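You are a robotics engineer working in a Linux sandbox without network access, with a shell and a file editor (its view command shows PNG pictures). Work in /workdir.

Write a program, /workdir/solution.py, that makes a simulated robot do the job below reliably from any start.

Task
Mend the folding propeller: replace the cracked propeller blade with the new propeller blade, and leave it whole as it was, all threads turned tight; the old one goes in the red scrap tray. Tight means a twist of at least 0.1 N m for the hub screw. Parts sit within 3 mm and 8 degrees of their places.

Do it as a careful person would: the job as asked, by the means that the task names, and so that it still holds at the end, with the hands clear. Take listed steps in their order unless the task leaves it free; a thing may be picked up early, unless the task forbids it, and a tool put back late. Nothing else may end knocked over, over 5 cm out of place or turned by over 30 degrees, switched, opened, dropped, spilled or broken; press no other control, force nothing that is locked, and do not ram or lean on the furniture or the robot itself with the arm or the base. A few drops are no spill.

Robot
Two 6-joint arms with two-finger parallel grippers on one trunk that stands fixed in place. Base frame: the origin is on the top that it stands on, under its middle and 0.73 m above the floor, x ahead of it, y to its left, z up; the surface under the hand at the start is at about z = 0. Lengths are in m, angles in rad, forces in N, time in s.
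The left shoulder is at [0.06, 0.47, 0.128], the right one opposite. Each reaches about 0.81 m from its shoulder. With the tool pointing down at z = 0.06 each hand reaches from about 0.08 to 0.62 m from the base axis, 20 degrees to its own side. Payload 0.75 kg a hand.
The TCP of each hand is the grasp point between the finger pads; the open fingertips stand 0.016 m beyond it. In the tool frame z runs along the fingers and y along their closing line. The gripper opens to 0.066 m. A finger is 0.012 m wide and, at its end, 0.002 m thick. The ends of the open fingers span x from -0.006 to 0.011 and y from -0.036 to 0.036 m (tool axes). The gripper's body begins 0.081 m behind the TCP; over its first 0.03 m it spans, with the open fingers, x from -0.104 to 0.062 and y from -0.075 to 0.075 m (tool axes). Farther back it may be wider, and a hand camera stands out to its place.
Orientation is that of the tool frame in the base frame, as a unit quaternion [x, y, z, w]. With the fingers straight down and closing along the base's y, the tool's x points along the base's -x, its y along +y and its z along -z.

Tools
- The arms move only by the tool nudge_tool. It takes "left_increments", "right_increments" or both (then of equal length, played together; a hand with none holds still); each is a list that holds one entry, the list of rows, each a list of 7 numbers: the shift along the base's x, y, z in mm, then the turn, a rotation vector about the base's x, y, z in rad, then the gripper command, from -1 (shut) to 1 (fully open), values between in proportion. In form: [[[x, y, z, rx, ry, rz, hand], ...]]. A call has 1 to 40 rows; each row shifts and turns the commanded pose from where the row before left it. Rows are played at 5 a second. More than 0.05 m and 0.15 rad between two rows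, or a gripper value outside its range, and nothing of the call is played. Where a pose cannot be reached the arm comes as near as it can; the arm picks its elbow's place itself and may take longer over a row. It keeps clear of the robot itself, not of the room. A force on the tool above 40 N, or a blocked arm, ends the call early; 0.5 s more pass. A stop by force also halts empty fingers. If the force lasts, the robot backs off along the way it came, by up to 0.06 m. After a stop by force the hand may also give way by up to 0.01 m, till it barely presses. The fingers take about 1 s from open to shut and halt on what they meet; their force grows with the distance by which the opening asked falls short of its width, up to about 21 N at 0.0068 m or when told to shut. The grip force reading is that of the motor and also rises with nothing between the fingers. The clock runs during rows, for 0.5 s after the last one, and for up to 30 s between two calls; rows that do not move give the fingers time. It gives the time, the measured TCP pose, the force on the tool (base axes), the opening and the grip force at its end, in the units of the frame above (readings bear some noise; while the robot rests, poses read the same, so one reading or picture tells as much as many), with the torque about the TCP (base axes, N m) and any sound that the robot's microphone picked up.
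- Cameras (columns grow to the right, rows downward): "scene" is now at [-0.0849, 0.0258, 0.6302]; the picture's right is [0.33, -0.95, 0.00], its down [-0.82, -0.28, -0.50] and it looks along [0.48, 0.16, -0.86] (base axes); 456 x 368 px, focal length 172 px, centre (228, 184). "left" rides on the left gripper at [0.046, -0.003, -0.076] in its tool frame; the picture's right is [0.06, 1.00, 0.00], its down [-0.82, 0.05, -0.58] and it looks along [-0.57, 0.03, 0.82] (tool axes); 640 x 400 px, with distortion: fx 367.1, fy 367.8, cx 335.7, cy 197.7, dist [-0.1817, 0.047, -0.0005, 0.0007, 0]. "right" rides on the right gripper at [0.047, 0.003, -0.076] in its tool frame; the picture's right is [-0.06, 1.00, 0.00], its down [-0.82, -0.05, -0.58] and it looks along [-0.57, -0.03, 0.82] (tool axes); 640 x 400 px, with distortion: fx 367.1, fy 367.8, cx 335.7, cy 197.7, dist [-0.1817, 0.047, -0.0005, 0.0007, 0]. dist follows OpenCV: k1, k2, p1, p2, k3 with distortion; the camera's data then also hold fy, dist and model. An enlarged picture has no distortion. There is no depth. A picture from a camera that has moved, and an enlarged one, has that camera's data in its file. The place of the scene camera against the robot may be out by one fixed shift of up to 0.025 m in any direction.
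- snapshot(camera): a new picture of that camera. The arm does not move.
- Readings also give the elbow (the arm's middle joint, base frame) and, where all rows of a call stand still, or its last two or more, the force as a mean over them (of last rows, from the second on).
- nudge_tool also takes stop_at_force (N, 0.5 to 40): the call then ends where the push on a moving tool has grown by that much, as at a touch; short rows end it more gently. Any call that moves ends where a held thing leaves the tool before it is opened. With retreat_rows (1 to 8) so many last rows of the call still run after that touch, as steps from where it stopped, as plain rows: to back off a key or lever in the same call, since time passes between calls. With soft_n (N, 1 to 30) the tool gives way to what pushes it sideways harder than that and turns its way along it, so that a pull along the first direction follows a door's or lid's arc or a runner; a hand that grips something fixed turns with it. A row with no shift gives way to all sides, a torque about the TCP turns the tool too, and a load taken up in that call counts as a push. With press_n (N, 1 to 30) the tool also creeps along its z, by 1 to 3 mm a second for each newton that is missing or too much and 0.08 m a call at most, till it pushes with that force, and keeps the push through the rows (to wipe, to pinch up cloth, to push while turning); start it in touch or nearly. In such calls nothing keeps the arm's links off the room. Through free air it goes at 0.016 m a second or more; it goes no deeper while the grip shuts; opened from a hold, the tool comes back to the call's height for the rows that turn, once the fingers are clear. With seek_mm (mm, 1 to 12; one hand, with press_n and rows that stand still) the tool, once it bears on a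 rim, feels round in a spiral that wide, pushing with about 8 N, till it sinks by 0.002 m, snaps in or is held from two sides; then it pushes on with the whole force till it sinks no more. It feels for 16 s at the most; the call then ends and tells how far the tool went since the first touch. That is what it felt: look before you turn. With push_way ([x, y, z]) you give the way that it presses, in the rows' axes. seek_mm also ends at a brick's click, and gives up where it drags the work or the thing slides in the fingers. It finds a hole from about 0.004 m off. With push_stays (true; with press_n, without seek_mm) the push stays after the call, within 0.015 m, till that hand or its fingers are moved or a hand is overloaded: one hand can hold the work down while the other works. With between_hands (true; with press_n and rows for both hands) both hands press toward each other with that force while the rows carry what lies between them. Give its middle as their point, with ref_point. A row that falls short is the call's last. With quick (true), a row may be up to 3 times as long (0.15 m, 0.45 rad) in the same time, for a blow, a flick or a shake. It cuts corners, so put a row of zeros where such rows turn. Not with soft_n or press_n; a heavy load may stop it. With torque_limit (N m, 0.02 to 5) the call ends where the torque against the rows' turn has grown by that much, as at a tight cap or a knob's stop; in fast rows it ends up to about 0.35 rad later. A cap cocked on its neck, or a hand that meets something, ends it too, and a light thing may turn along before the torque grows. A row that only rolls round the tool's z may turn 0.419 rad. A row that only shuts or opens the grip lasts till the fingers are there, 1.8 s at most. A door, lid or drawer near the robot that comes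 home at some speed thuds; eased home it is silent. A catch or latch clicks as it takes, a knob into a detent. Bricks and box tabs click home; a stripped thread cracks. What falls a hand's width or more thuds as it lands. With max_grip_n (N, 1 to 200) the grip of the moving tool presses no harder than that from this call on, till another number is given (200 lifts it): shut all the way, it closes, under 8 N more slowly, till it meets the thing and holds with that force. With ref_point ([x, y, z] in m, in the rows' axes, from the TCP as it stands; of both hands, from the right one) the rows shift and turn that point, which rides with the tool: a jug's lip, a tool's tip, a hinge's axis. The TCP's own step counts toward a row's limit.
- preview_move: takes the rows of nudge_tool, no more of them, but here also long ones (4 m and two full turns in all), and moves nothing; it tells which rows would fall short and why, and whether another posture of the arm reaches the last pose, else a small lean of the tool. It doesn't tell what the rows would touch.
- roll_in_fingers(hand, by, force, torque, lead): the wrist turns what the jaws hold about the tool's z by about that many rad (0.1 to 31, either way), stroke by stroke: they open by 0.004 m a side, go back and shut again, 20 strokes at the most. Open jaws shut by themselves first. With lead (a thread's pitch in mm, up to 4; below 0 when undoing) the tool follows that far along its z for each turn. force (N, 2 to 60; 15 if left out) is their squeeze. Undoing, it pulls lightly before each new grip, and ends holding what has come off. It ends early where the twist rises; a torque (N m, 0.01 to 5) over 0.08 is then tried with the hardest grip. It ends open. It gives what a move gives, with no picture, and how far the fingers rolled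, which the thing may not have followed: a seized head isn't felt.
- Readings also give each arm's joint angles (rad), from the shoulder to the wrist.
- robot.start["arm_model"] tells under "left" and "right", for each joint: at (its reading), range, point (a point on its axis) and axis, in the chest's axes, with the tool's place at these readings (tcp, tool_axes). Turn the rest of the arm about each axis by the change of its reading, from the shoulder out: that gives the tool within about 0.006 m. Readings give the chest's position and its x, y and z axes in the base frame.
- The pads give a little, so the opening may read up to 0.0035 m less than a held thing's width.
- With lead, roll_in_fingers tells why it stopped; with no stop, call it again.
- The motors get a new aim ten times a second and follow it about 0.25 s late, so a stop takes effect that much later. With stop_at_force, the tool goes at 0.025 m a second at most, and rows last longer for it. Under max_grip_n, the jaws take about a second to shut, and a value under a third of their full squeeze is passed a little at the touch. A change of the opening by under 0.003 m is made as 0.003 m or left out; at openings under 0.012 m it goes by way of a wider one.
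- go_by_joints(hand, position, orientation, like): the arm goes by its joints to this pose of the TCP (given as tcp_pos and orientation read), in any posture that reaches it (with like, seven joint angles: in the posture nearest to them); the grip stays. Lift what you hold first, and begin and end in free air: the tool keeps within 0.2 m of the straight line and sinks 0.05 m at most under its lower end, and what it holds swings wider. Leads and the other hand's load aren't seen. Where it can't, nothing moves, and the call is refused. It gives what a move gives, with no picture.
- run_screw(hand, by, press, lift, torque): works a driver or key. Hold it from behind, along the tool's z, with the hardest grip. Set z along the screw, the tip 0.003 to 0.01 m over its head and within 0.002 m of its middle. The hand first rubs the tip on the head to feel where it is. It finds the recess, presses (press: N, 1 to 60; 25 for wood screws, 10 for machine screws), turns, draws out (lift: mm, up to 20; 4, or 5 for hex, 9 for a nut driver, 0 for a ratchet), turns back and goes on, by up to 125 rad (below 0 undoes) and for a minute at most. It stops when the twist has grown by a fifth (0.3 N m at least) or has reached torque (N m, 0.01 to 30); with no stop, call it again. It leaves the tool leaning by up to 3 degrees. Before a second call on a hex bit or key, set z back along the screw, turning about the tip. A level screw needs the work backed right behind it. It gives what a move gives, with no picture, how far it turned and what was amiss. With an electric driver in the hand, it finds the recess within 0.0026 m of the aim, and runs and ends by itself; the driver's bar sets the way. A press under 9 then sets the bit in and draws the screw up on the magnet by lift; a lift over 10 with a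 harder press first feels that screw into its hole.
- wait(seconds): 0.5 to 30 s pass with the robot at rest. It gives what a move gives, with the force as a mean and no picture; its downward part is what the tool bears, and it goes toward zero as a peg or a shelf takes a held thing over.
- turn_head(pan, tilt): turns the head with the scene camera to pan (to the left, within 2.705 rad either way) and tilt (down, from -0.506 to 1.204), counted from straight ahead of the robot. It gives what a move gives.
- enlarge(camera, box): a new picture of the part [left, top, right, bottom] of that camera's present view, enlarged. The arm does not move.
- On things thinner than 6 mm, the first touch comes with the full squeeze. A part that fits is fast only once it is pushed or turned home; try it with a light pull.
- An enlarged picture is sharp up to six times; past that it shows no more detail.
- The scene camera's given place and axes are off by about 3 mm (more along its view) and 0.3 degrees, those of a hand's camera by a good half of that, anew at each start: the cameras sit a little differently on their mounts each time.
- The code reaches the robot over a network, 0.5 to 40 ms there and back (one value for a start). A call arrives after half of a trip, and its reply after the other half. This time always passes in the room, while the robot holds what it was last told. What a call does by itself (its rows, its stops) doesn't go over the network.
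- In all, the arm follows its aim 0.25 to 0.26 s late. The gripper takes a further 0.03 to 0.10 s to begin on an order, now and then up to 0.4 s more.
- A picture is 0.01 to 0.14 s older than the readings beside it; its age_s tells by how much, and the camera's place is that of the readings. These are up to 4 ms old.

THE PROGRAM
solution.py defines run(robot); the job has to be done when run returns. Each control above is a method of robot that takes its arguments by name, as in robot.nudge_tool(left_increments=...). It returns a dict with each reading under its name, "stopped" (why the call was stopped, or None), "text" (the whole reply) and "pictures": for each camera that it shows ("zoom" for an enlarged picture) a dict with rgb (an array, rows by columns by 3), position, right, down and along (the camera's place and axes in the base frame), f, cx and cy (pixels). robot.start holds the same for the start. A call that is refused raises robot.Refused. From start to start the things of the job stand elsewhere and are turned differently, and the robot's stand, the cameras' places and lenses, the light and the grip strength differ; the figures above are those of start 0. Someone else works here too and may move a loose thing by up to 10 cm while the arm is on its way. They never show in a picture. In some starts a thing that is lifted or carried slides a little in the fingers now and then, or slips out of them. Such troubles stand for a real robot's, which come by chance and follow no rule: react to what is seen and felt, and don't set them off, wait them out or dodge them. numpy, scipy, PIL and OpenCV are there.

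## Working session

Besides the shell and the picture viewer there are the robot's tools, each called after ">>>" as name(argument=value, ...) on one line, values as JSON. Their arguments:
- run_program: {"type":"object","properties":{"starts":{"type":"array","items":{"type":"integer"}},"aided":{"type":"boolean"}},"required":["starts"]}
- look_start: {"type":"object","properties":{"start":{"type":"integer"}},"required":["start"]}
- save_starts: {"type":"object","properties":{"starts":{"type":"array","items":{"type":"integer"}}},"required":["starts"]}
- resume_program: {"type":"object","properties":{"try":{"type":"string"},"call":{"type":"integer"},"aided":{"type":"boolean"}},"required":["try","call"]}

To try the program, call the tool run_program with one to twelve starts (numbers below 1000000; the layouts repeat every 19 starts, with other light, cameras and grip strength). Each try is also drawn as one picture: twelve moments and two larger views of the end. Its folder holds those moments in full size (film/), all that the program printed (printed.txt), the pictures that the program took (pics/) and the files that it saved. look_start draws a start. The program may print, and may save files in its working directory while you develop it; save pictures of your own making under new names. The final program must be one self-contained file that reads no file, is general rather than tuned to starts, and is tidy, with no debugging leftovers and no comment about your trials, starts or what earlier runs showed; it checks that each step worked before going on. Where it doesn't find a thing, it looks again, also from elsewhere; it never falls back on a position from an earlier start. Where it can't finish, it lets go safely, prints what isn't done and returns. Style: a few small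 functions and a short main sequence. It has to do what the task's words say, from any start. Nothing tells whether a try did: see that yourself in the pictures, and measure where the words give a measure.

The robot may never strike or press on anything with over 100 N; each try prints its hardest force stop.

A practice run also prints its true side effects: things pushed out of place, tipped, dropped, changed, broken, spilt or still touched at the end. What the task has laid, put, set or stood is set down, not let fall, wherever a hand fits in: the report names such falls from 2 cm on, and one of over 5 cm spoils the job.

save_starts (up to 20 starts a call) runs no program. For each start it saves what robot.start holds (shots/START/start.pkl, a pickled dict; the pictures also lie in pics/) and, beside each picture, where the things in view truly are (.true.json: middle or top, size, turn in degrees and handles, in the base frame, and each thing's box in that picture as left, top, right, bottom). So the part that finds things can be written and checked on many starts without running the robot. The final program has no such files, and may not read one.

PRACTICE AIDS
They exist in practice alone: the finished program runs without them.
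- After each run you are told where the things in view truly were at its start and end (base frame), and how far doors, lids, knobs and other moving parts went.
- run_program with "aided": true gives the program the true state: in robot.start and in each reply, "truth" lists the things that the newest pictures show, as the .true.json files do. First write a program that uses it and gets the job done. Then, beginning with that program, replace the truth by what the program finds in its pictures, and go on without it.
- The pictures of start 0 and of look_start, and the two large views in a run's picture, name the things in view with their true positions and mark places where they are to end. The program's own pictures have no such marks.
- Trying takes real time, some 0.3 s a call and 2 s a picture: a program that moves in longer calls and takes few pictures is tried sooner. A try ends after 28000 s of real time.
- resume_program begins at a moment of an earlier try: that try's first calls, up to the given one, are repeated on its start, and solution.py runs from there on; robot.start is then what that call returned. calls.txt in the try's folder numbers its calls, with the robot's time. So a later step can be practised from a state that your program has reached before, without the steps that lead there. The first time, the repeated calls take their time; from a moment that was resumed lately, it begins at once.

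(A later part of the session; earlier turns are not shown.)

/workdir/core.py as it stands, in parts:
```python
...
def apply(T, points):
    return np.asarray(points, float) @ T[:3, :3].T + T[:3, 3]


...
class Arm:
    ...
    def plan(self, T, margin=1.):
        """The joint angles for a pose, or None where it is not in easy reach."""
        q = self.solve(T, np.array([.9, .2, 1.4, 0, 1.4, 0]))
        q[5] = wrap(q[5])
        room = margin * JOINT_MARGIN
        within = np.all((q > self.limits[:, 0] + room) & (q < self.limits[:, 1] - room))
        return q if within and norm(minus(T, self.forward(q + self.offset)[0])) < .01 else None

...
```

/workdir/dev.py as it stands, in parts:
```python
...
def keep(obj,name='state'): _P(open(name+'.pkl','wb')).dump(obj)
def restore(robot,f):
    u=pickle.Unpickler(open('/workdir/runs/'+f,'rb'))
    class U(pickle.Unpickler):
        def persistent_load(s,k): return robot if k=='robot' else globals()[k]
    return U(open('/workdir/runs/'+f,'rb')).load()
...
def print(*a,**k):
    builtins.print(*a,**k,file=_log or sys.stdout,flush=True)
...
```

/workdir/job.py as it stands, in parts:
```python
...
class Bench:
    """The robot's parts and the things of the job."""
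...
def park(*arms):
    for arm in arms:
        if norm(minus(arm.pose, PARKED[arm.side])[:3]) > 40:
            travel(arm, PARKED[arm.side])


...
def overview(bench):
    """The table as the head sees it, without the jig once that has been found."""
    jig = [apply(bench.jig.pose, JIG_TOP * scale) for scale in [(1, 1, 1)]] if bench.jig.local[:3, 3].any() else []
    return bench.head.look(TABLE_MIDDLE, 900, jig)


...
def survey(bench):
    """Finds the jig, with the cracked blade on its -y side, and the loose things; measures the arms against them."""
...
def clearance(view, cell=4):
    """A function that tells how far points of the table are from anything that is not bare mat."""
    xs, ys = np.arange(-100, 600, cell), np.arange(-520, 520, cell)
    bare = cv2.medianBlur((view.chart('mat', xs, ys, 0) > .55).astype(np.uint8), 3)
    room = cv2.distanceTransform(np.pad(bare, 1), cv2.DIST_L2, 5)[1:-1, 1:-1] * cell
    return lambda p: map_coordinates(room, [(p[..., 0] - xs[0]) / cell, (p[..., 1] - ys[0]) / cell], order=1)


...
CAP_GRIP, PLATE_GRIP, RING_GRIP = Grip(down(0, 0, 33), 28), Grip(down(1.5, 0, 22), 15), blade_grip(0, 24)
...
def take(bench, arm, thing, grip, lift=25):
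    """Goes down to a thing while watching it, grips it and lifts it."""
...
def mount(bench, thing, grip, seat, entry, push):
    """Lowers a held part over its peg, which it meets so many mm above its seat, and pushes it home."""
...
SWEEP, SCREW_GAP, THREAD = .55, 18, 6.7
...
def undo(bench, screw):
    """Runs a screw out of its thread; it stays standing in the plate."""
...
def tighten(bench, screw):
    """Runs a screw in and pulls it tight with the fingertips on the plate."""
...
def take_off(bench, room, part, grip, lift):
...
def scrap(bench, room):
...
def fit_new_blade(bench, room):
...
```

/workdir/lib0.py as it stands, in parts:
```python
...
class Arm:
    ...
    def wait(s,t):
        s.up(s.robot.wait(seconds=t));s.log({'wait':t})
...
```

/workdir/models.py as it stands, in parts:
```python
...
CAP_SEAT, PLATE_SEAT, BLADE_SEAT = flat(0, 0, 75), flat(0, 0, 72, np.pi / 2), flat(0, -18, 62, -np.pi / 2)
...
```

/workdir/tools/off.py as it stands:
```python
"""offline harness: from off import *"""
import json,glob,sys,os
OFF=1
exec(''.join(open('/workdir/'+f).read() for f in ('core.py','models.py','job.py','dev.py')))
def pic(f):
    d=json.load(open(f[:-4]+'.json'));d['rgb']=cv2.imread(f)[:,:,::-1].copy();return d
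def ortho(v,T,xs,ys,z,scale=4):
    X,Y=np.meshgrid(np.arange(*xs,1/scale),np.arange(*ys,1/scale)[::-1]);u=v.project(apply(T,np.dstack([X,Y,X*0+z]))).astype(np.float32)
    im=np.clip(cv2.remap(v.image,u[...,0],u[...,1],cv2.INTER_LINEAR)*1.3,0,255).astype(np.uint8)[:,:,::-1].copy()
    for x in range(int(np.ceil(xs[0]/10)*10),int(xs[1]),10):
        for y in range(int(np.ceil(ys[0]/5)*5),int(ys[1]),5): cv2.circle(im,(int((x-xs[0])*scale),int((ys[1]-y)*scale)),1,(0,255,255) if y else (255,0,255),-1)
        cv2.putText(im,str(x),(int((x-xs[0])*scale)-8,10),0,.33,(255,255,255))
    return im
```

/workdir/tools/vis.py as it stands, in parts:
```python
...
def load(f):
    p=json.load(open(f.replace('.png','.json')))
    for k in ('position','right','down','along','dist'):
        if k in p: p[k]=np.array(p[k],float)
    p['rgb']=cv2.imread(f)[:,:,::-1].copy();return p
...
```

```bash
cd /workdir && cat job.py
```

```text
# ---------------------------------------------------------------- the bench

SAFE_Z = 155
PARKED = dict(left=down(300, 330, 220, -.5), right=down(300, -330, 220, .5))
TABLE_MIDDLE = np.array([250, -30, 0])
Grip = namedtuple('Grip', 'pose width')


class Mishap(Failure):
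    """A thing is not where it was thought to be, or did not stay in the fingers."""


class Bench:
    """The robot's parts and the things of the job."""

    def __init__(self, robot):
        self.robot, self.belief = robot, Belief()
        self.arms = self.left, self.right = [Arm(robot, self.belief, side) for side in ('left', 'right')]
        self.head = Head(robot, self.belief)
        self.jig = Body(self.belief, 'propeller jig', BASE + moved(CAP_SEAT, CAP), JIG_MARKS)
        self.tray = Body(self.belief, 'scrap tray', TRAY, TRAY_MARKS)
        self.cap = Body(self.belief, 'spinner cap', CAP, CAP_MARKS)
        self.plate = Body(self.belief, 'hub plate', PLATE, PLATE_MARKS)
        self.screws = [Body(self.belief, 'hub screw', SCREW) for _ in range(2)]
        self.new = Body(self.belief, 'new blade', BLADE, BLADE_MARKS + [(TIP, 'orange')])
        self.old = Body(self.belief, 'cracked blade', BLADE, BLADE_MARKS + [(TIP, 'pale')])


def rise(arm):
    if arm.pose[2, 3] < SAFE_Z - 15:
        arm.go(overhead(arm.pose))
    if arm.lost:
        arm.sync()


def overhead(T):
    return above(T, max(SAFE_Z - T[2, 3], 0))


def travel(arm, T):
    """Takes the hand over everything on the bench to above a pose."""
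    rise(arm)
    arm.swing(overhead(T))


def park(*arms):
    for arm in arms:
        if norm(minus(arm.pose, PARKED[arm.side])[:3]) > 40:
            travel(arm, PARKED[arm.side])


# ---------------------------------------------------------------- finding things

def calibrate_fingers(arm):
    """Finds where the camera sits relative to the fingertips."""
    fingers = Body(arm.belief, 'fingers', [(finger(arm.gap, side, 50), 'dark') for side in (-1, 1)])
    fingers.put(pose(), np.zeros(6), arm)
    return fit(arm.look(apply(arm.pose, (2, 0, 14)), 105, blinds=()), fingers)


def agrees(view, thing):
    """Whether a picture has the thing's colours at its place, as far as they show."""
    for points, colour in thing.marks:
        u = view.project(apply(thing.pose, points))
        u = u[view.shows(u)]
        if len(u) > 2 and map_coordinates(view.colours[colour], [u[:, 1], u[:, 0]], order=1).mean() < .5:
            return False
    return True


def overview(bench):
    """The table as the head sees it, without the jig once that has been found."""
    jig = [apply(bench.jig.pose, JIG_TOP * scale) for scale in [(1, 1, 1)]] if bench.jig.local[:3, 3].any() else []
    return bench.head.look(TABLE_MIDDLE, 900, jig)


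def locate(bench, thing, view):
    place, score = find(view, thing, TABLE_MIDDLE, 370)
    print('locate', thing.name, '%.2f' % score, pr(minus(place, np.eye(4))))
    if score < .7:
        raise Failure(f'the {thing.name} was not found')
    thing.put(place, lying(10, .06))
    fit(bench.head.look(place[:3, 3], 400), thing, outlines_of(bench, thing), .25)


def crack_contrast(bench, blade):
    """How much thin bright lines stand out on a blade."""
    view = bench.head.look(apply(blade, (90, 0, 0)), 200)
    ridges = cv2.morphologyEx(view.channels['light'], cv2.MORPH_TOPHAT, np.ones((9, 9)))
    u = view.project(apply(blade, grid(np.r_[60:125], np.r_[-8:9], [4])))
    return np.percentile(map_coordinates(ridges, [u[:, 1], u[:, 0]], order=1), 96)


def survey(bench):
    """Finds the jig, with the cracked blade on its -y side, and the loose things; measures the arms against them."""
    jig = bench.jig
    for arm in bench.arms:
        calibrate_fingers(arm)
        park(arm)
    locate(bench, jig, overview(bench))
    cracks = [crack_contrast(bench, jig.pose @ flat(0, 0, 0, turn) @ BLADE_SEAT) for turn in (0, np.pi)]
    print('cracks', np.round(cracks, 2))
    if cracks[1] > cracks[0]:
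        jig.put(jig.pose @ flat(0, 0, 0, np.pi), lying(15, .02))
    view = overview(bench)
    locate(bench, bench.tray, view)
    locate(bench, bench.new, view)
    hub = jig.pose[:2, 3]
    for arm, places in ((bench.left, [(230, 130), (300, 170)]), (bench.right, hub - [(90, 110), (45, 0), (30, 60)])):
        for place in places:
            travel(arm, down(*place, 165, np.arctan2(*(hub - place)[::-1])))
            fit(arm.look(), jig, least=.25)
        if arm is bench.left:
            park(arm)
    bench.cap.put(CAP_SEAT, np.zeros(6), jig)
    bench.plate.put(PLATE_SEAT, (.1, .1, .1, 0, 0, .01), jig)
    bench.old.put(BLADE_SEAT, (.4, .4, .2, .003, .003, .015), jig)
    for screw, x in zip(bench.screws, (-18, 18)):
        screw.put(pose((x, 0, 4)), np.zeros(6), bench.plate)
    return clearance(view)


def clearance(view, cell=4):
    """A function that tells how far points of the table are from anything that is not bare mat."""
    xs, ys = np.arange(-100, 600, cell), np.arange(-520, 520, cell)
    bare = cv2.medianBlur((view.chart('mat', xs, ys, 0) > .55).astype(np.uint8), 3)
    room = cv2.distanceTransform(np.pad(bare, 1), cv2.DIST_L2, 5)[1:-1, 1:-1] * cell
    return lambda p: map_coordinates(room, [(p[..., 0] - xs[0]) / cell, (p[..., 1] - ys[0]) / cell], order=1)


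def outlines_of(bench, thing):
    """The edges by which a thing is known where it is now."""
    if thing is bench.plate:
        return PLATE + [outline for screw in bench.screws for outline in moved(screw.local, SCREW)]
    return LOOSE_BLADE if thing.outlines is BLADE and not thing.parent else thing.outlines


def sight(bench, arm, thing, point=None, width=None):
    view = arm.look(point, width)
    return fit(view, thing, outlines_of(bench, thing), .25) and (bool(thing.parent) or agrees(view, thing))


# ---------------------------------------------------------------- choosing places and grips

def blade_grip(x, width, yaw=0, pitch=0):
    height = 3 if x == 0 else -.5
    return Grip(down(x, 0, height + 6 * abs(np.sin(pitch)), yaw, pitch) @ pose((0, 0, -16)), width)


CAP_GRIP, PLATE_GRIP, RING_GRIP = Grip(down(0, 0, 33), 28), Grip(down(1.5, 0, 22), 15), blade_grip(0, 24)
BLADE_GRIPS = [blade_grip(x, width, flip + skew, pitch)
               for x, width, skews in ((0, 24, (0, .35, -.35)), (66, 33, [0]), (100, 30, [0]))
               for pitch in (0, .25, -.25, .45, -.45) for skew in skews for flip in (0, np.pi)]


def hand_hits(T, points):
    x, y, z = apply(inv(T), points).T
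    body = (z < -75) & (x > -110) & (x < 70) & (np.abs(y) < 82)
    camera = (z < -55) & (x > 15) & (x < 75) & (np.abs(y) < 30)
    fingers = (z < 16) & (np.abs(x - 3) < 17 - .3 * z) & (np.abs(y) < 32 - .4 * z)
    return np.any(body | camera | fingers)


def workable(bench, arm, places, grip, margin=1.):
    """Those places of a thing at which the arm can come down with this grip."""
    jig_top = apply(bench.jig.pose, JIG_TOP)
    for place in places[arm.may_reach(places @ grip.pose)]:
        T = place @ grip.pose
        if not hand_hits(T, jig_top) and arm.plan(T, margin) is not None and arm.plan(overhead(T), .5) is not None:
            yield place


def can_take(bench, arm, places, grip, margin=1.):
    return next(workable(bench, arm, places, grip, margin), None) is not None


def parking_spot(bench, room, part, grip):
    """A bare spot for a round part, in easy reach of the right arm and out of the way of the blades."""
    spots = grid(np.arange(100, 560, 10), np.arange(-480, -130, 10), [0])
    reach = norm(spots[:, :2] - bench.right.pivots[0, :2], axis=1)
    merit = (np.minimum(room(spots), 60) - .04 * np.abs(reach - 380)) * (reach > 280)
    for other, distance in ((bench.jig, 150), (bench.cap, 100)):
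        merit[norm(spots - other.pose[:3, 3] * [1, 1, 0], axis=1) < distance] = 0
    places = np.array([flat(*spots[i], yaw_of(part.pose)) for i in np.argsort(-merit) if merit[i] > 30])
    for place in workable(bench, bench.right, places.reshape(-1, 4, 4), grip):
        return place
    raise Failure(f'there is no room to put the {part.name} down')


def relay_spots(bench, room):
    """Bare places for a blade, the best first, where the right arm may take it by the ring."""
    yaws = np.radians(np.arange(-180, 180, 15))
    spots = np.array([flat(x, y, 0, yaw) for x in range(140, 340, 8) for y in range(-140, 100, 12) for yaw in yaws])
    spots = spots[bench.right.may_reach(spots @ RING_GRIP.pose)]
    axis = np.stack([spots[:, :3, 3] + x * spots[:, :3, 0] for x in range(0, 169, 21)])
    margin = (room(axis) - np.c_[[22, 14, 16, 16, 16, 16, 14, 10, 4]]).min(0)
    merit = np.minimum(margin, 25) - .15 * norm(axis[0] - (235, 0, 0), axis=1)
    return spots[[i for i in np.argsort(-merit) if margin[i] > 8]]


def tray_spots(bench):
    return np.array([bench.tray.pose @ flat(0, 0, 4, turn) @ pose((-78, 0, 0)) for turn in (0, np.pi)])


def choose_grip(bench, arms, sources, targets, ring_arm=None):
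    """An arm, a grip and a target such that the grip works at a source and there, as the ring arm's does too."""
    for margin in (2, 1):
        for grip in BLADE_GRIPS:
            for arm in (arm for arm in arms if can_take(bench, arm, sources, grip, margin)):
                for target in workable(bench, arm, targets, grip, margin):
                    if not ring_arm or can_take(bench, ring_arm, target[None], RING_GRIP, margin):
                        return arm, grip, target
    return None


# ---------------------------------------------------------------- taking, putting down, fitting

def check_hold(arm, thing, width):
    if not width - 4 < arm.gap < width + 2:
        raise Mishap(f'the {thing.name} is not in the fingers')


def take(bench, arm, thing, grip, lift=25):
    """Goes down to a thing while watching it, grips it and lifts it."""
    hand = lambda height=0: above(thing.pose @ grip.pose, height)
    park(*(other for other in bench.arms if other is not arm))
    arm.opening = FULL_OPEN
    travel(arm, hand())
    for height, width in ((None, None), (55, None), (22, 95)):
        if height:
            arm.opening = grip.width + (12 if width else 30)
            arm.go(hand(height))
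        if not sight(bench, arm, thing, apply(hand(), (0, 0, 12)) if width else None, width):
            raise Mishap(f'the {thing.name} is not where it was')
    arm.go(hand(6), 8)
    arm.trim(hand(5), 1.2, tries=3)
    arm.go(hand(), 2)
    if abs(arm.pose[2, 3] - hand()[2, 3]) > 1:
        arm.trim(hand(), 1.5, tries=1)
    arm.relax()
    show(arm, 'at', hand())
    arm.jaws(0)
    show(arm, 'shut', hand())
    check_hold(arm, thing, grip.width)
    local = inv(arm.pose) @ thing.pose
    local[1, 3] -= apply(local @ grip.pose, (0, 0, 0))[1]
    thing.put(local, (1, .4, 1, .01, .02, .03), arm)
    arm.go(above(arm.pose, lift), 4)
    check_hold(arm, thing, grip.width)


def examine(bench, arm, thing, grip):
    """Measures how a thing sits in the fingers; it may have slid."""
    check_hold(arm, thing, grip.width)
    thing.put(thing.local, (2, .4, 2, .008, .04, .04), arm)
    views = [(None, None)] * (thing.outlines is BLADE) + [(apply(arm.pose, (0, 0, 12)), 95)]
    for point, width in views:
        sight(bench, arm, thing, point, width)
    print('in hand', pr(minus(inv(thing.local), grip.pose)))


def set_down(bench, arm, thing, grip, place):
    """Carries a held thing to a place on a level surface and lets go of it there."""
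    hand = lambda height: above(place, height) @ inv(thing.local)
    travel(arm, hand(0))
    arm.go(hand(30))
    examine(bench, arm, thing, grip)
    arm.go(hand(12), 8)
    arm.trim(hand(9), 2.5, tries=2)
    arm.go(hand(-1), 3)
    arm.relax()
    show(arm, 'set', hand(0))
    arm.jaws(grip.width + 9)
    thing.put(flat(*thing.pose[:2, 3], place[2, 3], yaw_of(thing.pose)), lying(3, .04))
    arm.go(above(arm.pose, 25), 6)
    rise(arm)


def watch_hub(bench, thing):
    """Measures the hub, and a blade's tip against its fork, past the part that is held over it."""
    arm, jig = bench.right, bench.jig
    blinds = lambda: arm.fingers() + [hull for hull, _ in placed(thing, thing.outlines)]
    fit(arm.look(apply(jig.pose, (0, 0, 70)), 110, blinds()), jig, BARE_HUB + BASE[:1], .2)
    if thing is bench.new:
        tip = arm.look(apply(thing.pose, (135, 0, 0)), 110)
        fit(tip, thing, BLADE[2:], .2)
        fit(tip, jig, FORK, .2)


def mount(bench, thing, grip, seat, entry, push):
    """Lowers a held part over its peg, which it meets so many mm above its seat, and pushes it home."""
    arm = bench.right
    hand = lambda height: above(bench.jig.pose @ seat, height) @ inv(thing.local)
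    height = lambda: (inv(bench.jig.pose @ seat) @ thing.pose)[2, 3]
    travel(arm, hand(entry + 20))
    arm.go(hand(entry + 20))
    for attempt in range(5):
        examine(bench, arm, thing, grip)
        watch_hub(bench, thing)
        arm.go(hand(entry + 6), 8)
        watch_hub(bench, thing)
        arm.trim(hand(entry + 3), .7, thing.local[:3, 3])
        show(arm, 'trimmed', hand(entry + 3))
        arm.go(hand(entry - 6), 2)
        show(arm, 'in', hand(0))
        if height() < entry - 3:
            arm.go(hand(-push), 3)
            show(arm, 'seated', hand(0))
            if height() < 2.5:
                break
        arm.go(hand(entry + 15), 5)
    else:
        raise Failure(f'the {thing.name} does not go onto the hub')
    arm.go(above(arm.pose, push / 2), 3) if push > 4 else None
    arm.relax()
    arm.jaws(grip.width + 10)
    thing.put(seat, (.4, .4, .3, .003, .003, .03), bench.jig)
    arm.go(above(arm.pose, 30), 5)
    sight(bench, arm, thing, apply(thing.pose, (0, 0, 8)), 100)


# ---------------------------------------------------------------- the screws

SWEEP, SCREW_GAP, THREAD = .55, 18, 6.7


def screw_grip(bench, screw, height):
    """The tool's pose at the middle of a stroke, with the fingertips so high above the plate."""
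    x = screw.local[0, 3]
    return bench.plate.pose @ down(x, 0, 19.2 + height, np.pi * (x > 0)) @ pose((1.5, 0, 0))


def reach_screw(bench, screw, height):
    arm, hand = bench.right, lambda extra: screw_grip(bench, screw, height + extra)
    arm.opening = SCREW_GAP
    travel(arm, hand(0))
    fit(arm.look(), bench.jig, BASE + moved(PLATE_SEAT, PLATE), .25)
    for extra in (24, 11):
        arm.go(hand(extra))
        sight(bench, arm, bench.plate, apply(bench.plate.pose, (0, 0, 10)), 75)
    arm.go(hand(1), 4)
    arm.trim(hand(1), .8)


def strokes(bench, screw, way, height, count):
    """Rolls the head between the fingers, clockwise if the way is positive; gives the turns that the hand made."""
    arm, T = bench.right, screw_grip(bench, screw, height)
    room = arm.limits[5] + [.06, -.06] - arm.plan(T, 0)[5]
    first, last = np.clip([-SWEEP, SWEEP], *room)[::way]
    start, sweep = T @ pose(turn=(0, 0, first)), last - first
    if arm.lost:
        arm.jaws(SCREW_GAP)
        reach_screw(bench, screw, max(height, 0))
    if norm(minus(start, arm.pose) * [1, 1, 1, 20, 20, 20]) > 1.3:
        arm.go(start)
        arm.relax()
    back = [(0, SCREW_GAP), (-sweep, SCREW_GAP), (0, SCREW_GAP)]
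    arm.roll(*([(0, 0), (sweep, 0), (0, 0)] + back) * (count - 1), (0, 0), (sweep, 0), (0, 0), rate=.4)
    twist = -way * np.array(arm.reply['right_moment']) @ arm.read[:3, 2]
    if not arm.lost:
        arm.roll(*back, rate=.4)
    return count * abs(sweep) / (2 * np.pi), twist


def head_height(bench, screw):
    """How far a screw's head stands above the plate."""
    arm, plate = bench.right, bench.plate
    view = arm.look(apply(screw.pose, (0, 0, 2)), 60)
    fit(view, plate, least=.2)
    screw.put(screw.local, (.15, .15, 3, 0, 0, 0), plate)
    fit(view, screw, least=.2)
    return screw.local[2, 3] - 4


def undo(bench, screw):
    """Runs a screw out of its thread; it stays standing in the plate."""
    reach_screw(bench, screw, .5)
    turns, _ = strokes(bench, screw, -1, -1, 4)
    while turns < THREAD + .6:
        turns += strokes(bench, screw, -1, np.clip(turns - 2, .5, THREAD - 2), 4)[0]
    screw.local[2, 3] = 4 + THREAD
    print('undone', st(bench.robot))


def tighten(bench, screw):
    """Runs a screw in and pulls it tight with the fingertips on the plate."""
    reach_screw(bench, screw, THREAD - 2)
    turns, firm = 0, 0
    while firm < 3 and turns < THREAD + 4:
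        near = turns > THREAD - .8
        made, twist = strokes(bench, screw, 1, max(THREAD - 2.5 - turns, -1), 1 if near else 4)
        turns, firm = turns + made, firm + (twist > .09)
        print('  %.1f tw %.2f' % (turns, twist), pr(minus(bench.right.pose, screw_grip(bench, screw, 0)))[:20], st(bench.robot))
    screw.local[2, 3] = 4


# ---------------------------------------------------------------- the job

def take_off(bench, room, part, grip, lift):
    place = parking_spot(bench, room, part, grip)
    take(bench, bench.right, part, grip, lift)
    if part is bench.plate:
        for screw in bench.screws:
            screw.local[2, 3] = 4
    set_down(bench, bench.right, part, grip, place)


def scrap(bench, room):
    old, right = bench.old, bench.right
    place = next(workable(bench, right, tray_spots(bench), RING_GRIP), None)
    if place is None:
        place = choose_grip(bench, [bench.left], tray_spots(bench), relay_spots(bench, room), right)[2]
    take(bench, right, old, RING_GRIP)
    set_down(bench, right, old, RING_GRIP, place)
    if place[2, 3] < 2:
        arm, grip, place = choose_grip(bench, [bench.left], old.pose[None], tray_spots(bench))
        travel(arm, down(*(bench.tray.pose[:2, 3] - (90, 0)), 165))
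        fit(arm.look(), bench.tray)
        park(right)
        take(bench, arm, old, grip)
        place = next(workable(bench, arm, tray_spots(bench), grip))
        set_down(bench, arm, old, grip, place)


def fit_new_blade(bench, room):
    new, right = bench.new, bench.right
    if not can_take(bench, right, new.pose[None], RING_GRIP):
        arm, grip, place = choose_grip(bench, bench.arms, new.pose[None], relay_spots(bench, room), right)
        take(bench, arm, new, grip)
        set_down(bench, arm, new, grip, place)
    take(bench, right, new, RING_GRIP)
    mount(bench, new, RING_GRIP, BLADE_SEAT, 10, 1.5)
```

```bash
cd /workdir && cat tools/plan.py && ls tools runs | head -100
```

```text
from off import *
import time,itertools
L=pickle.load(open('/workdir/layouts.pkl','rb'))
b=restore(None,'065_start10/state.pkl')
for a in (b.left,b.right): a.error[:]=0;a.limits[2,0]=.45
def seg(p,c,yaw,l,w):
    d=p[...,:2]-np.array(c);c_,s_=np.cos(yaw),np.sin(yaw);u=d[...,0]*c_+d[...,1]*s_;v=-d[...,0]*s_+d[...,1]*c_
    return np.hypot(np.maximum(abs(u)-l/2,0),np.maximum(abs(v)-w/2,0))
def desc(g):
    tip=apply(g,(0,0,16));i=[k for k,G in enumerate(BLADE_GRIPS) if G is g][0];return 'x%.0f #%d'%(tip[0],i)
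for s,l in enumerate(L):
    t0=time.time();hub=np.array(l.get('hub',(.255,-.05)))*1e3;f=lambda n:(np.array(l[n][:2])*1e3,np.radians(l[n][2]))
    b.jig.local=flat(*hub);b.tray.parent=None;b.tray.local=flat(*f('tray')[0],0,f('tray')[1])
    new=flat(*f('new')[0],0,f('new')[1])@pose((-78,0,0))
    room0=lambda p:np.min([seg(p,hub,0,64,372),seg(p,*f('drv'),204,34),seg(p,*f('tray'),230,75),seg(p,(0,0),0,80,80)],0)
    room=lambda p:np.minimum(room0(p),seg(p,*f('new'),180,33))
    d=lambda c:c and (c[0].side[0],desc(c[1]),c[2][:2,3].astype(int).tolist(),int(round(np.degrees(yaw_of(c[2])))))
    o=[d(choose_grip(b,[b.left],tray_spots(b),relay_spots(b,room),b.right)),d(choose_grip(b,[b.left,b.right],new[None],relay_spots(b,room0),b.right))]
    print(s,hub,o,'direct new',len(list(workable(b,b.right,new[None],RING_GRIP))),'tray',len(list(workable(b,b.right,tray_spots(b),RING_GRIP))),'%.1fs'%(time.time()-t0))
runs:
002_start0
003_start0
004_start0
005_start0
006_start0
007_start0
008_start0
009_start0
010_start0
011_start0
011_start1
011_start2
012_start1
012_start2
013_start0
014_start0
015_start0
016_start0
017_start0
018_start0
019_start0
020_start0
021_start0
022_start0
023_start0
024_start0
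025_start0
026_start0
027_start0
028_start0
029_start0
030_start0
031_start0
032_start0
033_start0
034_start0
035_start0
036_start0
037_start0
038_start0
039_start0
040_start0
041_start10
042_start10
043_start10
044_start10
045_start10
046_start10
047_start10
048_start10
049_start10
050_start10
051_start10
052_start10
053_start10
054_start10
055_start10
056_start10
057_start10
058_start10
059_start10
060_start10
061_start10
062_start10
063_start10
064_start10
065_start0
065_start10
065_start3
066_start10
067_start10
068_start0
068_start13
068_start4
068_start5
069_start13

tools:
ef.py
kin.py
mont.py
off.py
plan.py
vis.py
```

View /workdir/start0/pics/000_scene.png

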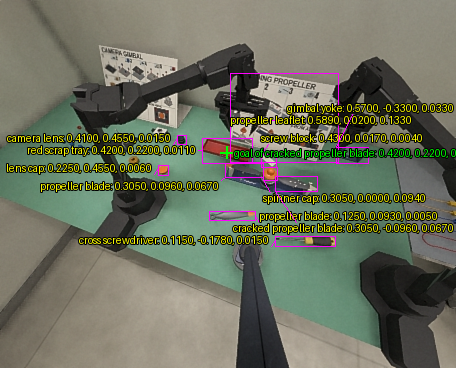

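```bash
cd /workdir && cat tools/off.py tools/mont.py; python3 -c "
import pickle
L=pickle.load(open('layouts.pkl','rb'))
for i,l in enumerate(L): print(i,l)
"; ls; ls runs/069_start13; cat start0/pics/000_scene.json | head -50
```

```text
"""offline harness: from off import *"""
import json,glob,sys,os
OFF=1
exec(''.join(open('/workdir/'+f).read() for f in ('core.py','models.py','job.py','dev.py')))
def pic(f):
    d=json.load(open(f[:-4]+'.json'));d['rgb']=cv2.imread(f)[:,:,::-1].copy();return d
def ortho(v,T,xs,ys,z,scale=4):
    X,Y=np.meshgrid(np.arange(*xs,1/scale),np.arange(*ys,1/scale)[::-1]);u=v.project(apply(T,np.dstack([X,Y,X*0+z]))).astype(np.float32)
    im=np.clip(cv2.remap(v.image,u[...,0],u[...,1],cv2.INTER_LINEAR)*1.3,0,255).astype(np.uint8)[:,:,::-1].copy()
    for x in range(int(np.ceil(xs[0]/10)*10),int(xs[1]),10):
        for y in range(int(np.ceil(ys[0]/5)*5),int(ys[1]),5): cv2.circle(im,(int((x-xs[0])*scale),int((ys[1]-y)*scale)),1,(0,255,255) if y else (255,0,255),-1)
        cv2.putText(im,str(x),(int((x-xs[0])*scale)-8,10),0,.33,(255,255,255))
    return im
import sys
from PIL import Image, ImageDraw
# usage: mont.py out cols scale files...
out,cols,sc=sys.argv[1],int(sys.argv[2]),float(sys.argv[3]); fs=sys.argv[4:]
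ims=[Image.open(f).convert('RGB') for f in fs]
ims=[m.resize((int(m.width*sc),int(m.height*sc)),Image.LANCZOS) for m in ims]
w=max(m.width for m in ims);h=max(m.height for m in ims)
W=Image.new('RGB',(w*cols,h*((len(ims)+cols-1)//cols)))
for i,m in enumerate(ims):
    ImageDraw.Draw(m).text((3,3),'/'.join(fs[i].split('/')[-3:]).replace('/pics',''),fill=(255,255,0))
    W.paste(m,((i%cols)*w,(i//cols)*h))
W.save(out)
0 {'new': (0.125, 0.093, -66.0), 'hub': (0.305, 0.0), 'tray': (0.42, 0.22, -90.0), 'blk': (0.43, 0.017, -120.0), 'drv': (0.115, -0.178, 106.0)}
1 {'new': (0.194, 0.057, -133.0), 'hub': (0.355, -0.05), 'tray': (0.47, 0.17, -90.0), 'drv': (0.173, -0.236, 78.0), 'blk': (0.423, -0.137, -96.0)}
2 {'new': (0.185, 0.082, 171.0), 'hub': (0.355, -0.05), 'tray': (0.47, 0.17, -90.0), 'drv': (0.377, -0.308, 45.0), 'blk': (0.455, -0.158, -113.0)}
3 {'new': (0.19, 0.233, -125.0), 'hub': (0.255, -0.05), 'tray': (0.347, 0.028, -89.0), 'blk': (0.347, -0.211, -62.0), 'drv': (0.115, -0.156, 61.0)}
4 {'new': (0.162, -0.085, -46.0), 'hub': (0.355, -0.15), 'tray': (0.47, 0.07, -90.0), 'drv': (0.269, -0.349, 114.0), 'blk': (0.462, -0.307, -124.0)}
5 {'new': (0.061, 0.144, 33.0), 'hub': (0.305, -0.05), 'blk': (0.402, -0.201, -113.0), 'tray': (0.42, 0.17, -90.0), 'drv': (0.134, -0.133, 118.0)}
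6 {'new': (0.142, 0.074, -128.0), 'hub': (0.305, -0.05), 'tray': (0.42, 0.17, -90.0), 'blk': (0.386, -0.032, -77.0), 'drv': (0.156, -0.258, 78.0)}
7 {'new': (0.173, 0.041, -155.0), 'hub': (0.355, -0.05), 'blk': (0.459, -0.202, -72.0), 'drv': (0.175, -0.215, 52.0), 'tray': (0.47, 0.17, -90.0)}
8 {'new': (0.191, 0.049, -26.0), 'hub': (0.355, -0.05), 'tray': (0.47, 0.17, -90.0), 'blk': (0.462, -0.112, -117.0), 'drv': (0.165, -0.235, 67.0)}
9 {'new': (0.164, 0.031, -69.0), 'tray': (0.37, 0.17, -90.0), 'blk': (0.382, -0.201, -83.0), 'drv': (0.037, -0.174, 102.0)}
10 {'new': (0.228, 0.184, 71.0), 'hub': (0.305, -0.1), 'tray': (0.42, 0.12, -90.0), 'blk': (0.4, -0.156, -108.0), 'drv': (0.143, -0.237, 109.0)}
11 {'new': (0.185, 0.105, 28.0), 'hub': (0.355, -0.05), 'drv': (0.24, -0.141, 92.0), 'tray': (0.47, 0.17, -90.0), 'blk': (0.461, -0.139, -57.0)}
12 {'new': (0.156, 0.084, -91.0), 'hub': (0.305, -0.05), 'tray': (0.42, 0.17, -90.0), 'blk': (0.429, -0.169, -122.0), 'drv': (0.127, -0.152, 92.0)}
13 {'new': (0.309, 0.201, -4.0), 'hub': (0.355, -0.1), 'drv': (0.23, -0.281, 114.0), 'blk': (0.485, -0.187, -80.0), 'tray': (0.47, 0.12, -90.0)}
14 {'new': (0.179, 0.053, 30.0), 'hub': (0.355, -0.1), 'tray': (0.47, 0.12, -90.0), 'drv': (0.126, -0.173, 122.0), 'blk': (0.507, -0.134, -90.0)}
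15 {'new': (0.129, 0.074, -79.0), 'hub': (0.305, -0.1), 'tray': (0.42, 0.12, -90.0), 'blk': (0.419, -0.137, -107.0), 'drv': (0.123, -0.203, 111.0)}
16 {'new': (0.175, 0.003, -171.0), 'hub': (0.355, -0.05), 'blk': (0.433, -0.214, -109.0), 'drv': (0.229, -0.258, 85.0), 'tray': (0.424, 0.05, -90.0)}
17 {'new': (0.061, 0.107, 178.0), 'hub': (0.305, -0.1), 'tray': (0.42, 0.12, -90.0), 'blk': (0.408, -0.122, -104.0), 'drv': (0.142, -0.205, 65.0)}
18 {'new': (0.186, 0.161, 144.0), 'hub': (0.305, -0.1), 'tray': (0.42, 0.12, -90.0), 'blk': (0.406, -0.13, -117.0), 'drv': (0.11, -0.225, 91.0)}
core.py
dev.py
drv.py
e.py
e_drv.py
e_fing.py
job.py
layouts.pkl
lib0.py
lib1.py
lib2.py
mk
models.py
pics
runs
shots
solution.py
start0
t1.py
t2.py
t3.py
tools
calls.txt
film
film.png
log.txt
pics
printed.txt
solution.py
v001_fingers.png
v002_fingers.png
v003_propeller_jig.png
v004_scrap_tray.png
v005_new_blade.png
v006_propeller_jig.png
v007_propeller_jig.png
v008_propeller_jig.png
v009_propeller_jig.png
v010_propeller_jig.png
v011_o.png
v012_o.png
v013_o.png
v014_o.png
v015_o.png
{"position": [-0.0849, 0.0258, 0.6302], "right": [0.3255, -0.9455, 0.0], "down": [-0.8171, -0.2813, -0.5031], "along": [0.4757, 0.1638, -0.8642], "f": 171.9, "cx": 228.0, "cy": 184.0, "age_s": 0.043}
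```

```bash
cd /workdir && python3 - <<'E'
s=open('job.py').read()
s=s.replace("((0, 24, (0, .35, -.35)), (66, 33, [0]), (100, 30, [0]))","((0, 24, (0, .35, -.35)), (23, 21, [0]), (135, 22, [0]))")
open('job.py','w').write(s)
s=open('tools/plan.py').read()
s=s.replace("tip=apply(g,(0,0,16));","tip=apply(g.pose,(0,0,16));")
open('tools/plan.py','w').write(s)
E
cd tools && python3 plan.py
```

```text
0 [305.   0.] [('l', 'x0 #0', [220, -8], 90), ('r', 'x135 #46', [220, 4], -90)] direct new 0 tray 0 0.3s
1 [355. -50.] [('l', 'x0 #0', [236, 4], -75), ('l', 'x0 #0', [236, 4], -135)] direct new 0 tray 0 0.2s
2 [355. -50.] [('l', 'x0 #0', [236, 4], -135), ('l', 'x0 #0', [236, 4], 75)] direct new 0 tray 0 0.2s
3 [255. -50.] [('l', 'x0 #0', [180, 4], 150), ('l', 'x0 #0', [180, 4], 135)] direct new 0 tray 1 2.1s
4 [ 355. -150.] [('l', 'x0 #0', [236, 4], 60), ('r', 'x0 #18', [236, 4], -90)] direct new 0 tray 0 0.3s
5 [305. -50.] [('l', 'x0 #0', [220, 4], -90), ('l', 'x135 #42', [220, 4], 90)] direct new 0 tray 0 0.2s
6 [305. -50.] [('l', 'x0 #0', [220, 4], -150), ('l', 'x0 #0', [220, 4], -150)] direct new 0 tray 0 0.2s
7 [355. -50.] [('l', 'x0 #0', [236, -8], -135), ('l', 'x0 #0', [236, 4], 75)] direct new 0 tray 0 0.3s
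8 [355. -50.] [('l', 'x0 #0', [212, -32], -165), ('l', 'x0 #8', [236, 4], -135)] direct new 0 tray 0 0.2s
9 [255. -50.] [('l', 'x0 #0', [332, 4], 0), ('l', 'x0 #15', [332, 4], 0)] direct new 0 tray 0 0.4s
10 [ 305. -100.] [('l', 'x0 #0', [220, 4], -90), ('l', 'x0 #0', [220, 4], 135)] direct new 0 tray 0 0.2s
11 [355. -50.] [('l', 'x0 #0', [236, 16], -165), ('l', 'x0 #6', [236, 16], 90)] direct new 0 tray 0 0.2s
12 [305. -50.] [('l', 'x0 #0', [220, 4], -90), ('l', 'x0 #0', [220, 4], 120)] direct new 0 tray 0 0.2s
13 [ 355. -100.] [('l', 'x0 #0', [236, 4], -75), ('l', 'x0 #0', [236, 4], 150)] direct new 0 tray 0 0.2s
14 [ 355. -100.] [('l', 'x0 #0', [236, 4], -90), ('l', 'x0 #18', [236, 4], 105)] direct new 0 tray 0 0.2s
15 [ 305. -100.] [('l', 'x0 #0', [220, 4], 90), ('l', 'x0 #23', [196, 4], -75)] direct new 0 tray 0 0.2s
16 [355. -50.] [('l', 'x0 #0', [220, -56], -150), ('l', 'x0 #0', [236, 4], 90)] direct new 1 tray 0 0.3s
17 [ 305. -100.] [('l', 'x0 #0', [220, 4], -135), ('l', 'x0 #7', [204, 4], 90)] direct new 0 tray 0 0.2s
18 [ 305. -100.] [('l', 'x0 #0', [220, 4], 135), ('l', 'x0 #0', [220, 4], -90)] direct new 0 tray 0 0.2s
```

```bash
cd /workdir && cat > e.py <<'E'
def stages(b,room):
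    R=b.right
    def plate_on():
        take(b,R,b.plate,PLATE_GRIP)
        mount(b,b.plate,PLATE_GRIP,PLATE_SEAT,27,1.5)
        for s in b.screws: s.local[2,3]=4+THREAD
    def cap_on():
        take(b,R,b.cap,CAP_GRIP)
        mount(b,b.cap,CAP_GRIP,CAP_SEAT,24,12)
    return [('cap',lambda:take_off(b,room,b.cap,CAP_GRIP,45)),('undo',lambda:[undo(b,s) for s in b.screws]),
     ('plate',lambda:take_off(b,room,b.plate,PLATE_GRIP,40)),('scrap',lambda:(park(*b.arms),scrap(b,clearance(overview(b))))),
     ('new',lambda:(park(*b.arms),fit_new_blade(b,clearance(overview(b))))),('plate_on',plate_on),('tighten',lambda:[tighten(b,s) for s in b.screws]),('cap_on',cap_on),('park',lambda:park(*b.arms))]
def run(robot,resume=None):
    if resume: b=restore(robot,resume[0]+'/'+resume[1]+'.pkl');room=None
    else: b=Bench(robot);room=survey(b)
    todo=stages(b,room)
    if resume: todo=todo[[n for n,_ in todo].index(resume[1]):]
    for name,f in todo:
        r=robot.wait(seconds=.5);print('=====',name,r['time_s']);keep(b,name)
        f()
        print([(a['name'][:9],np.round(np.array(a['centre'])*1e3).astype(int).tolist(),int(a['yaw']),a['tilt']) for a in robot.snapshot(camera='scene').get('truth',[]) if any(n in a['name'] for n in ('er blade','hub','spinner'))])
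E
./mk
```

```text
(no output)
```

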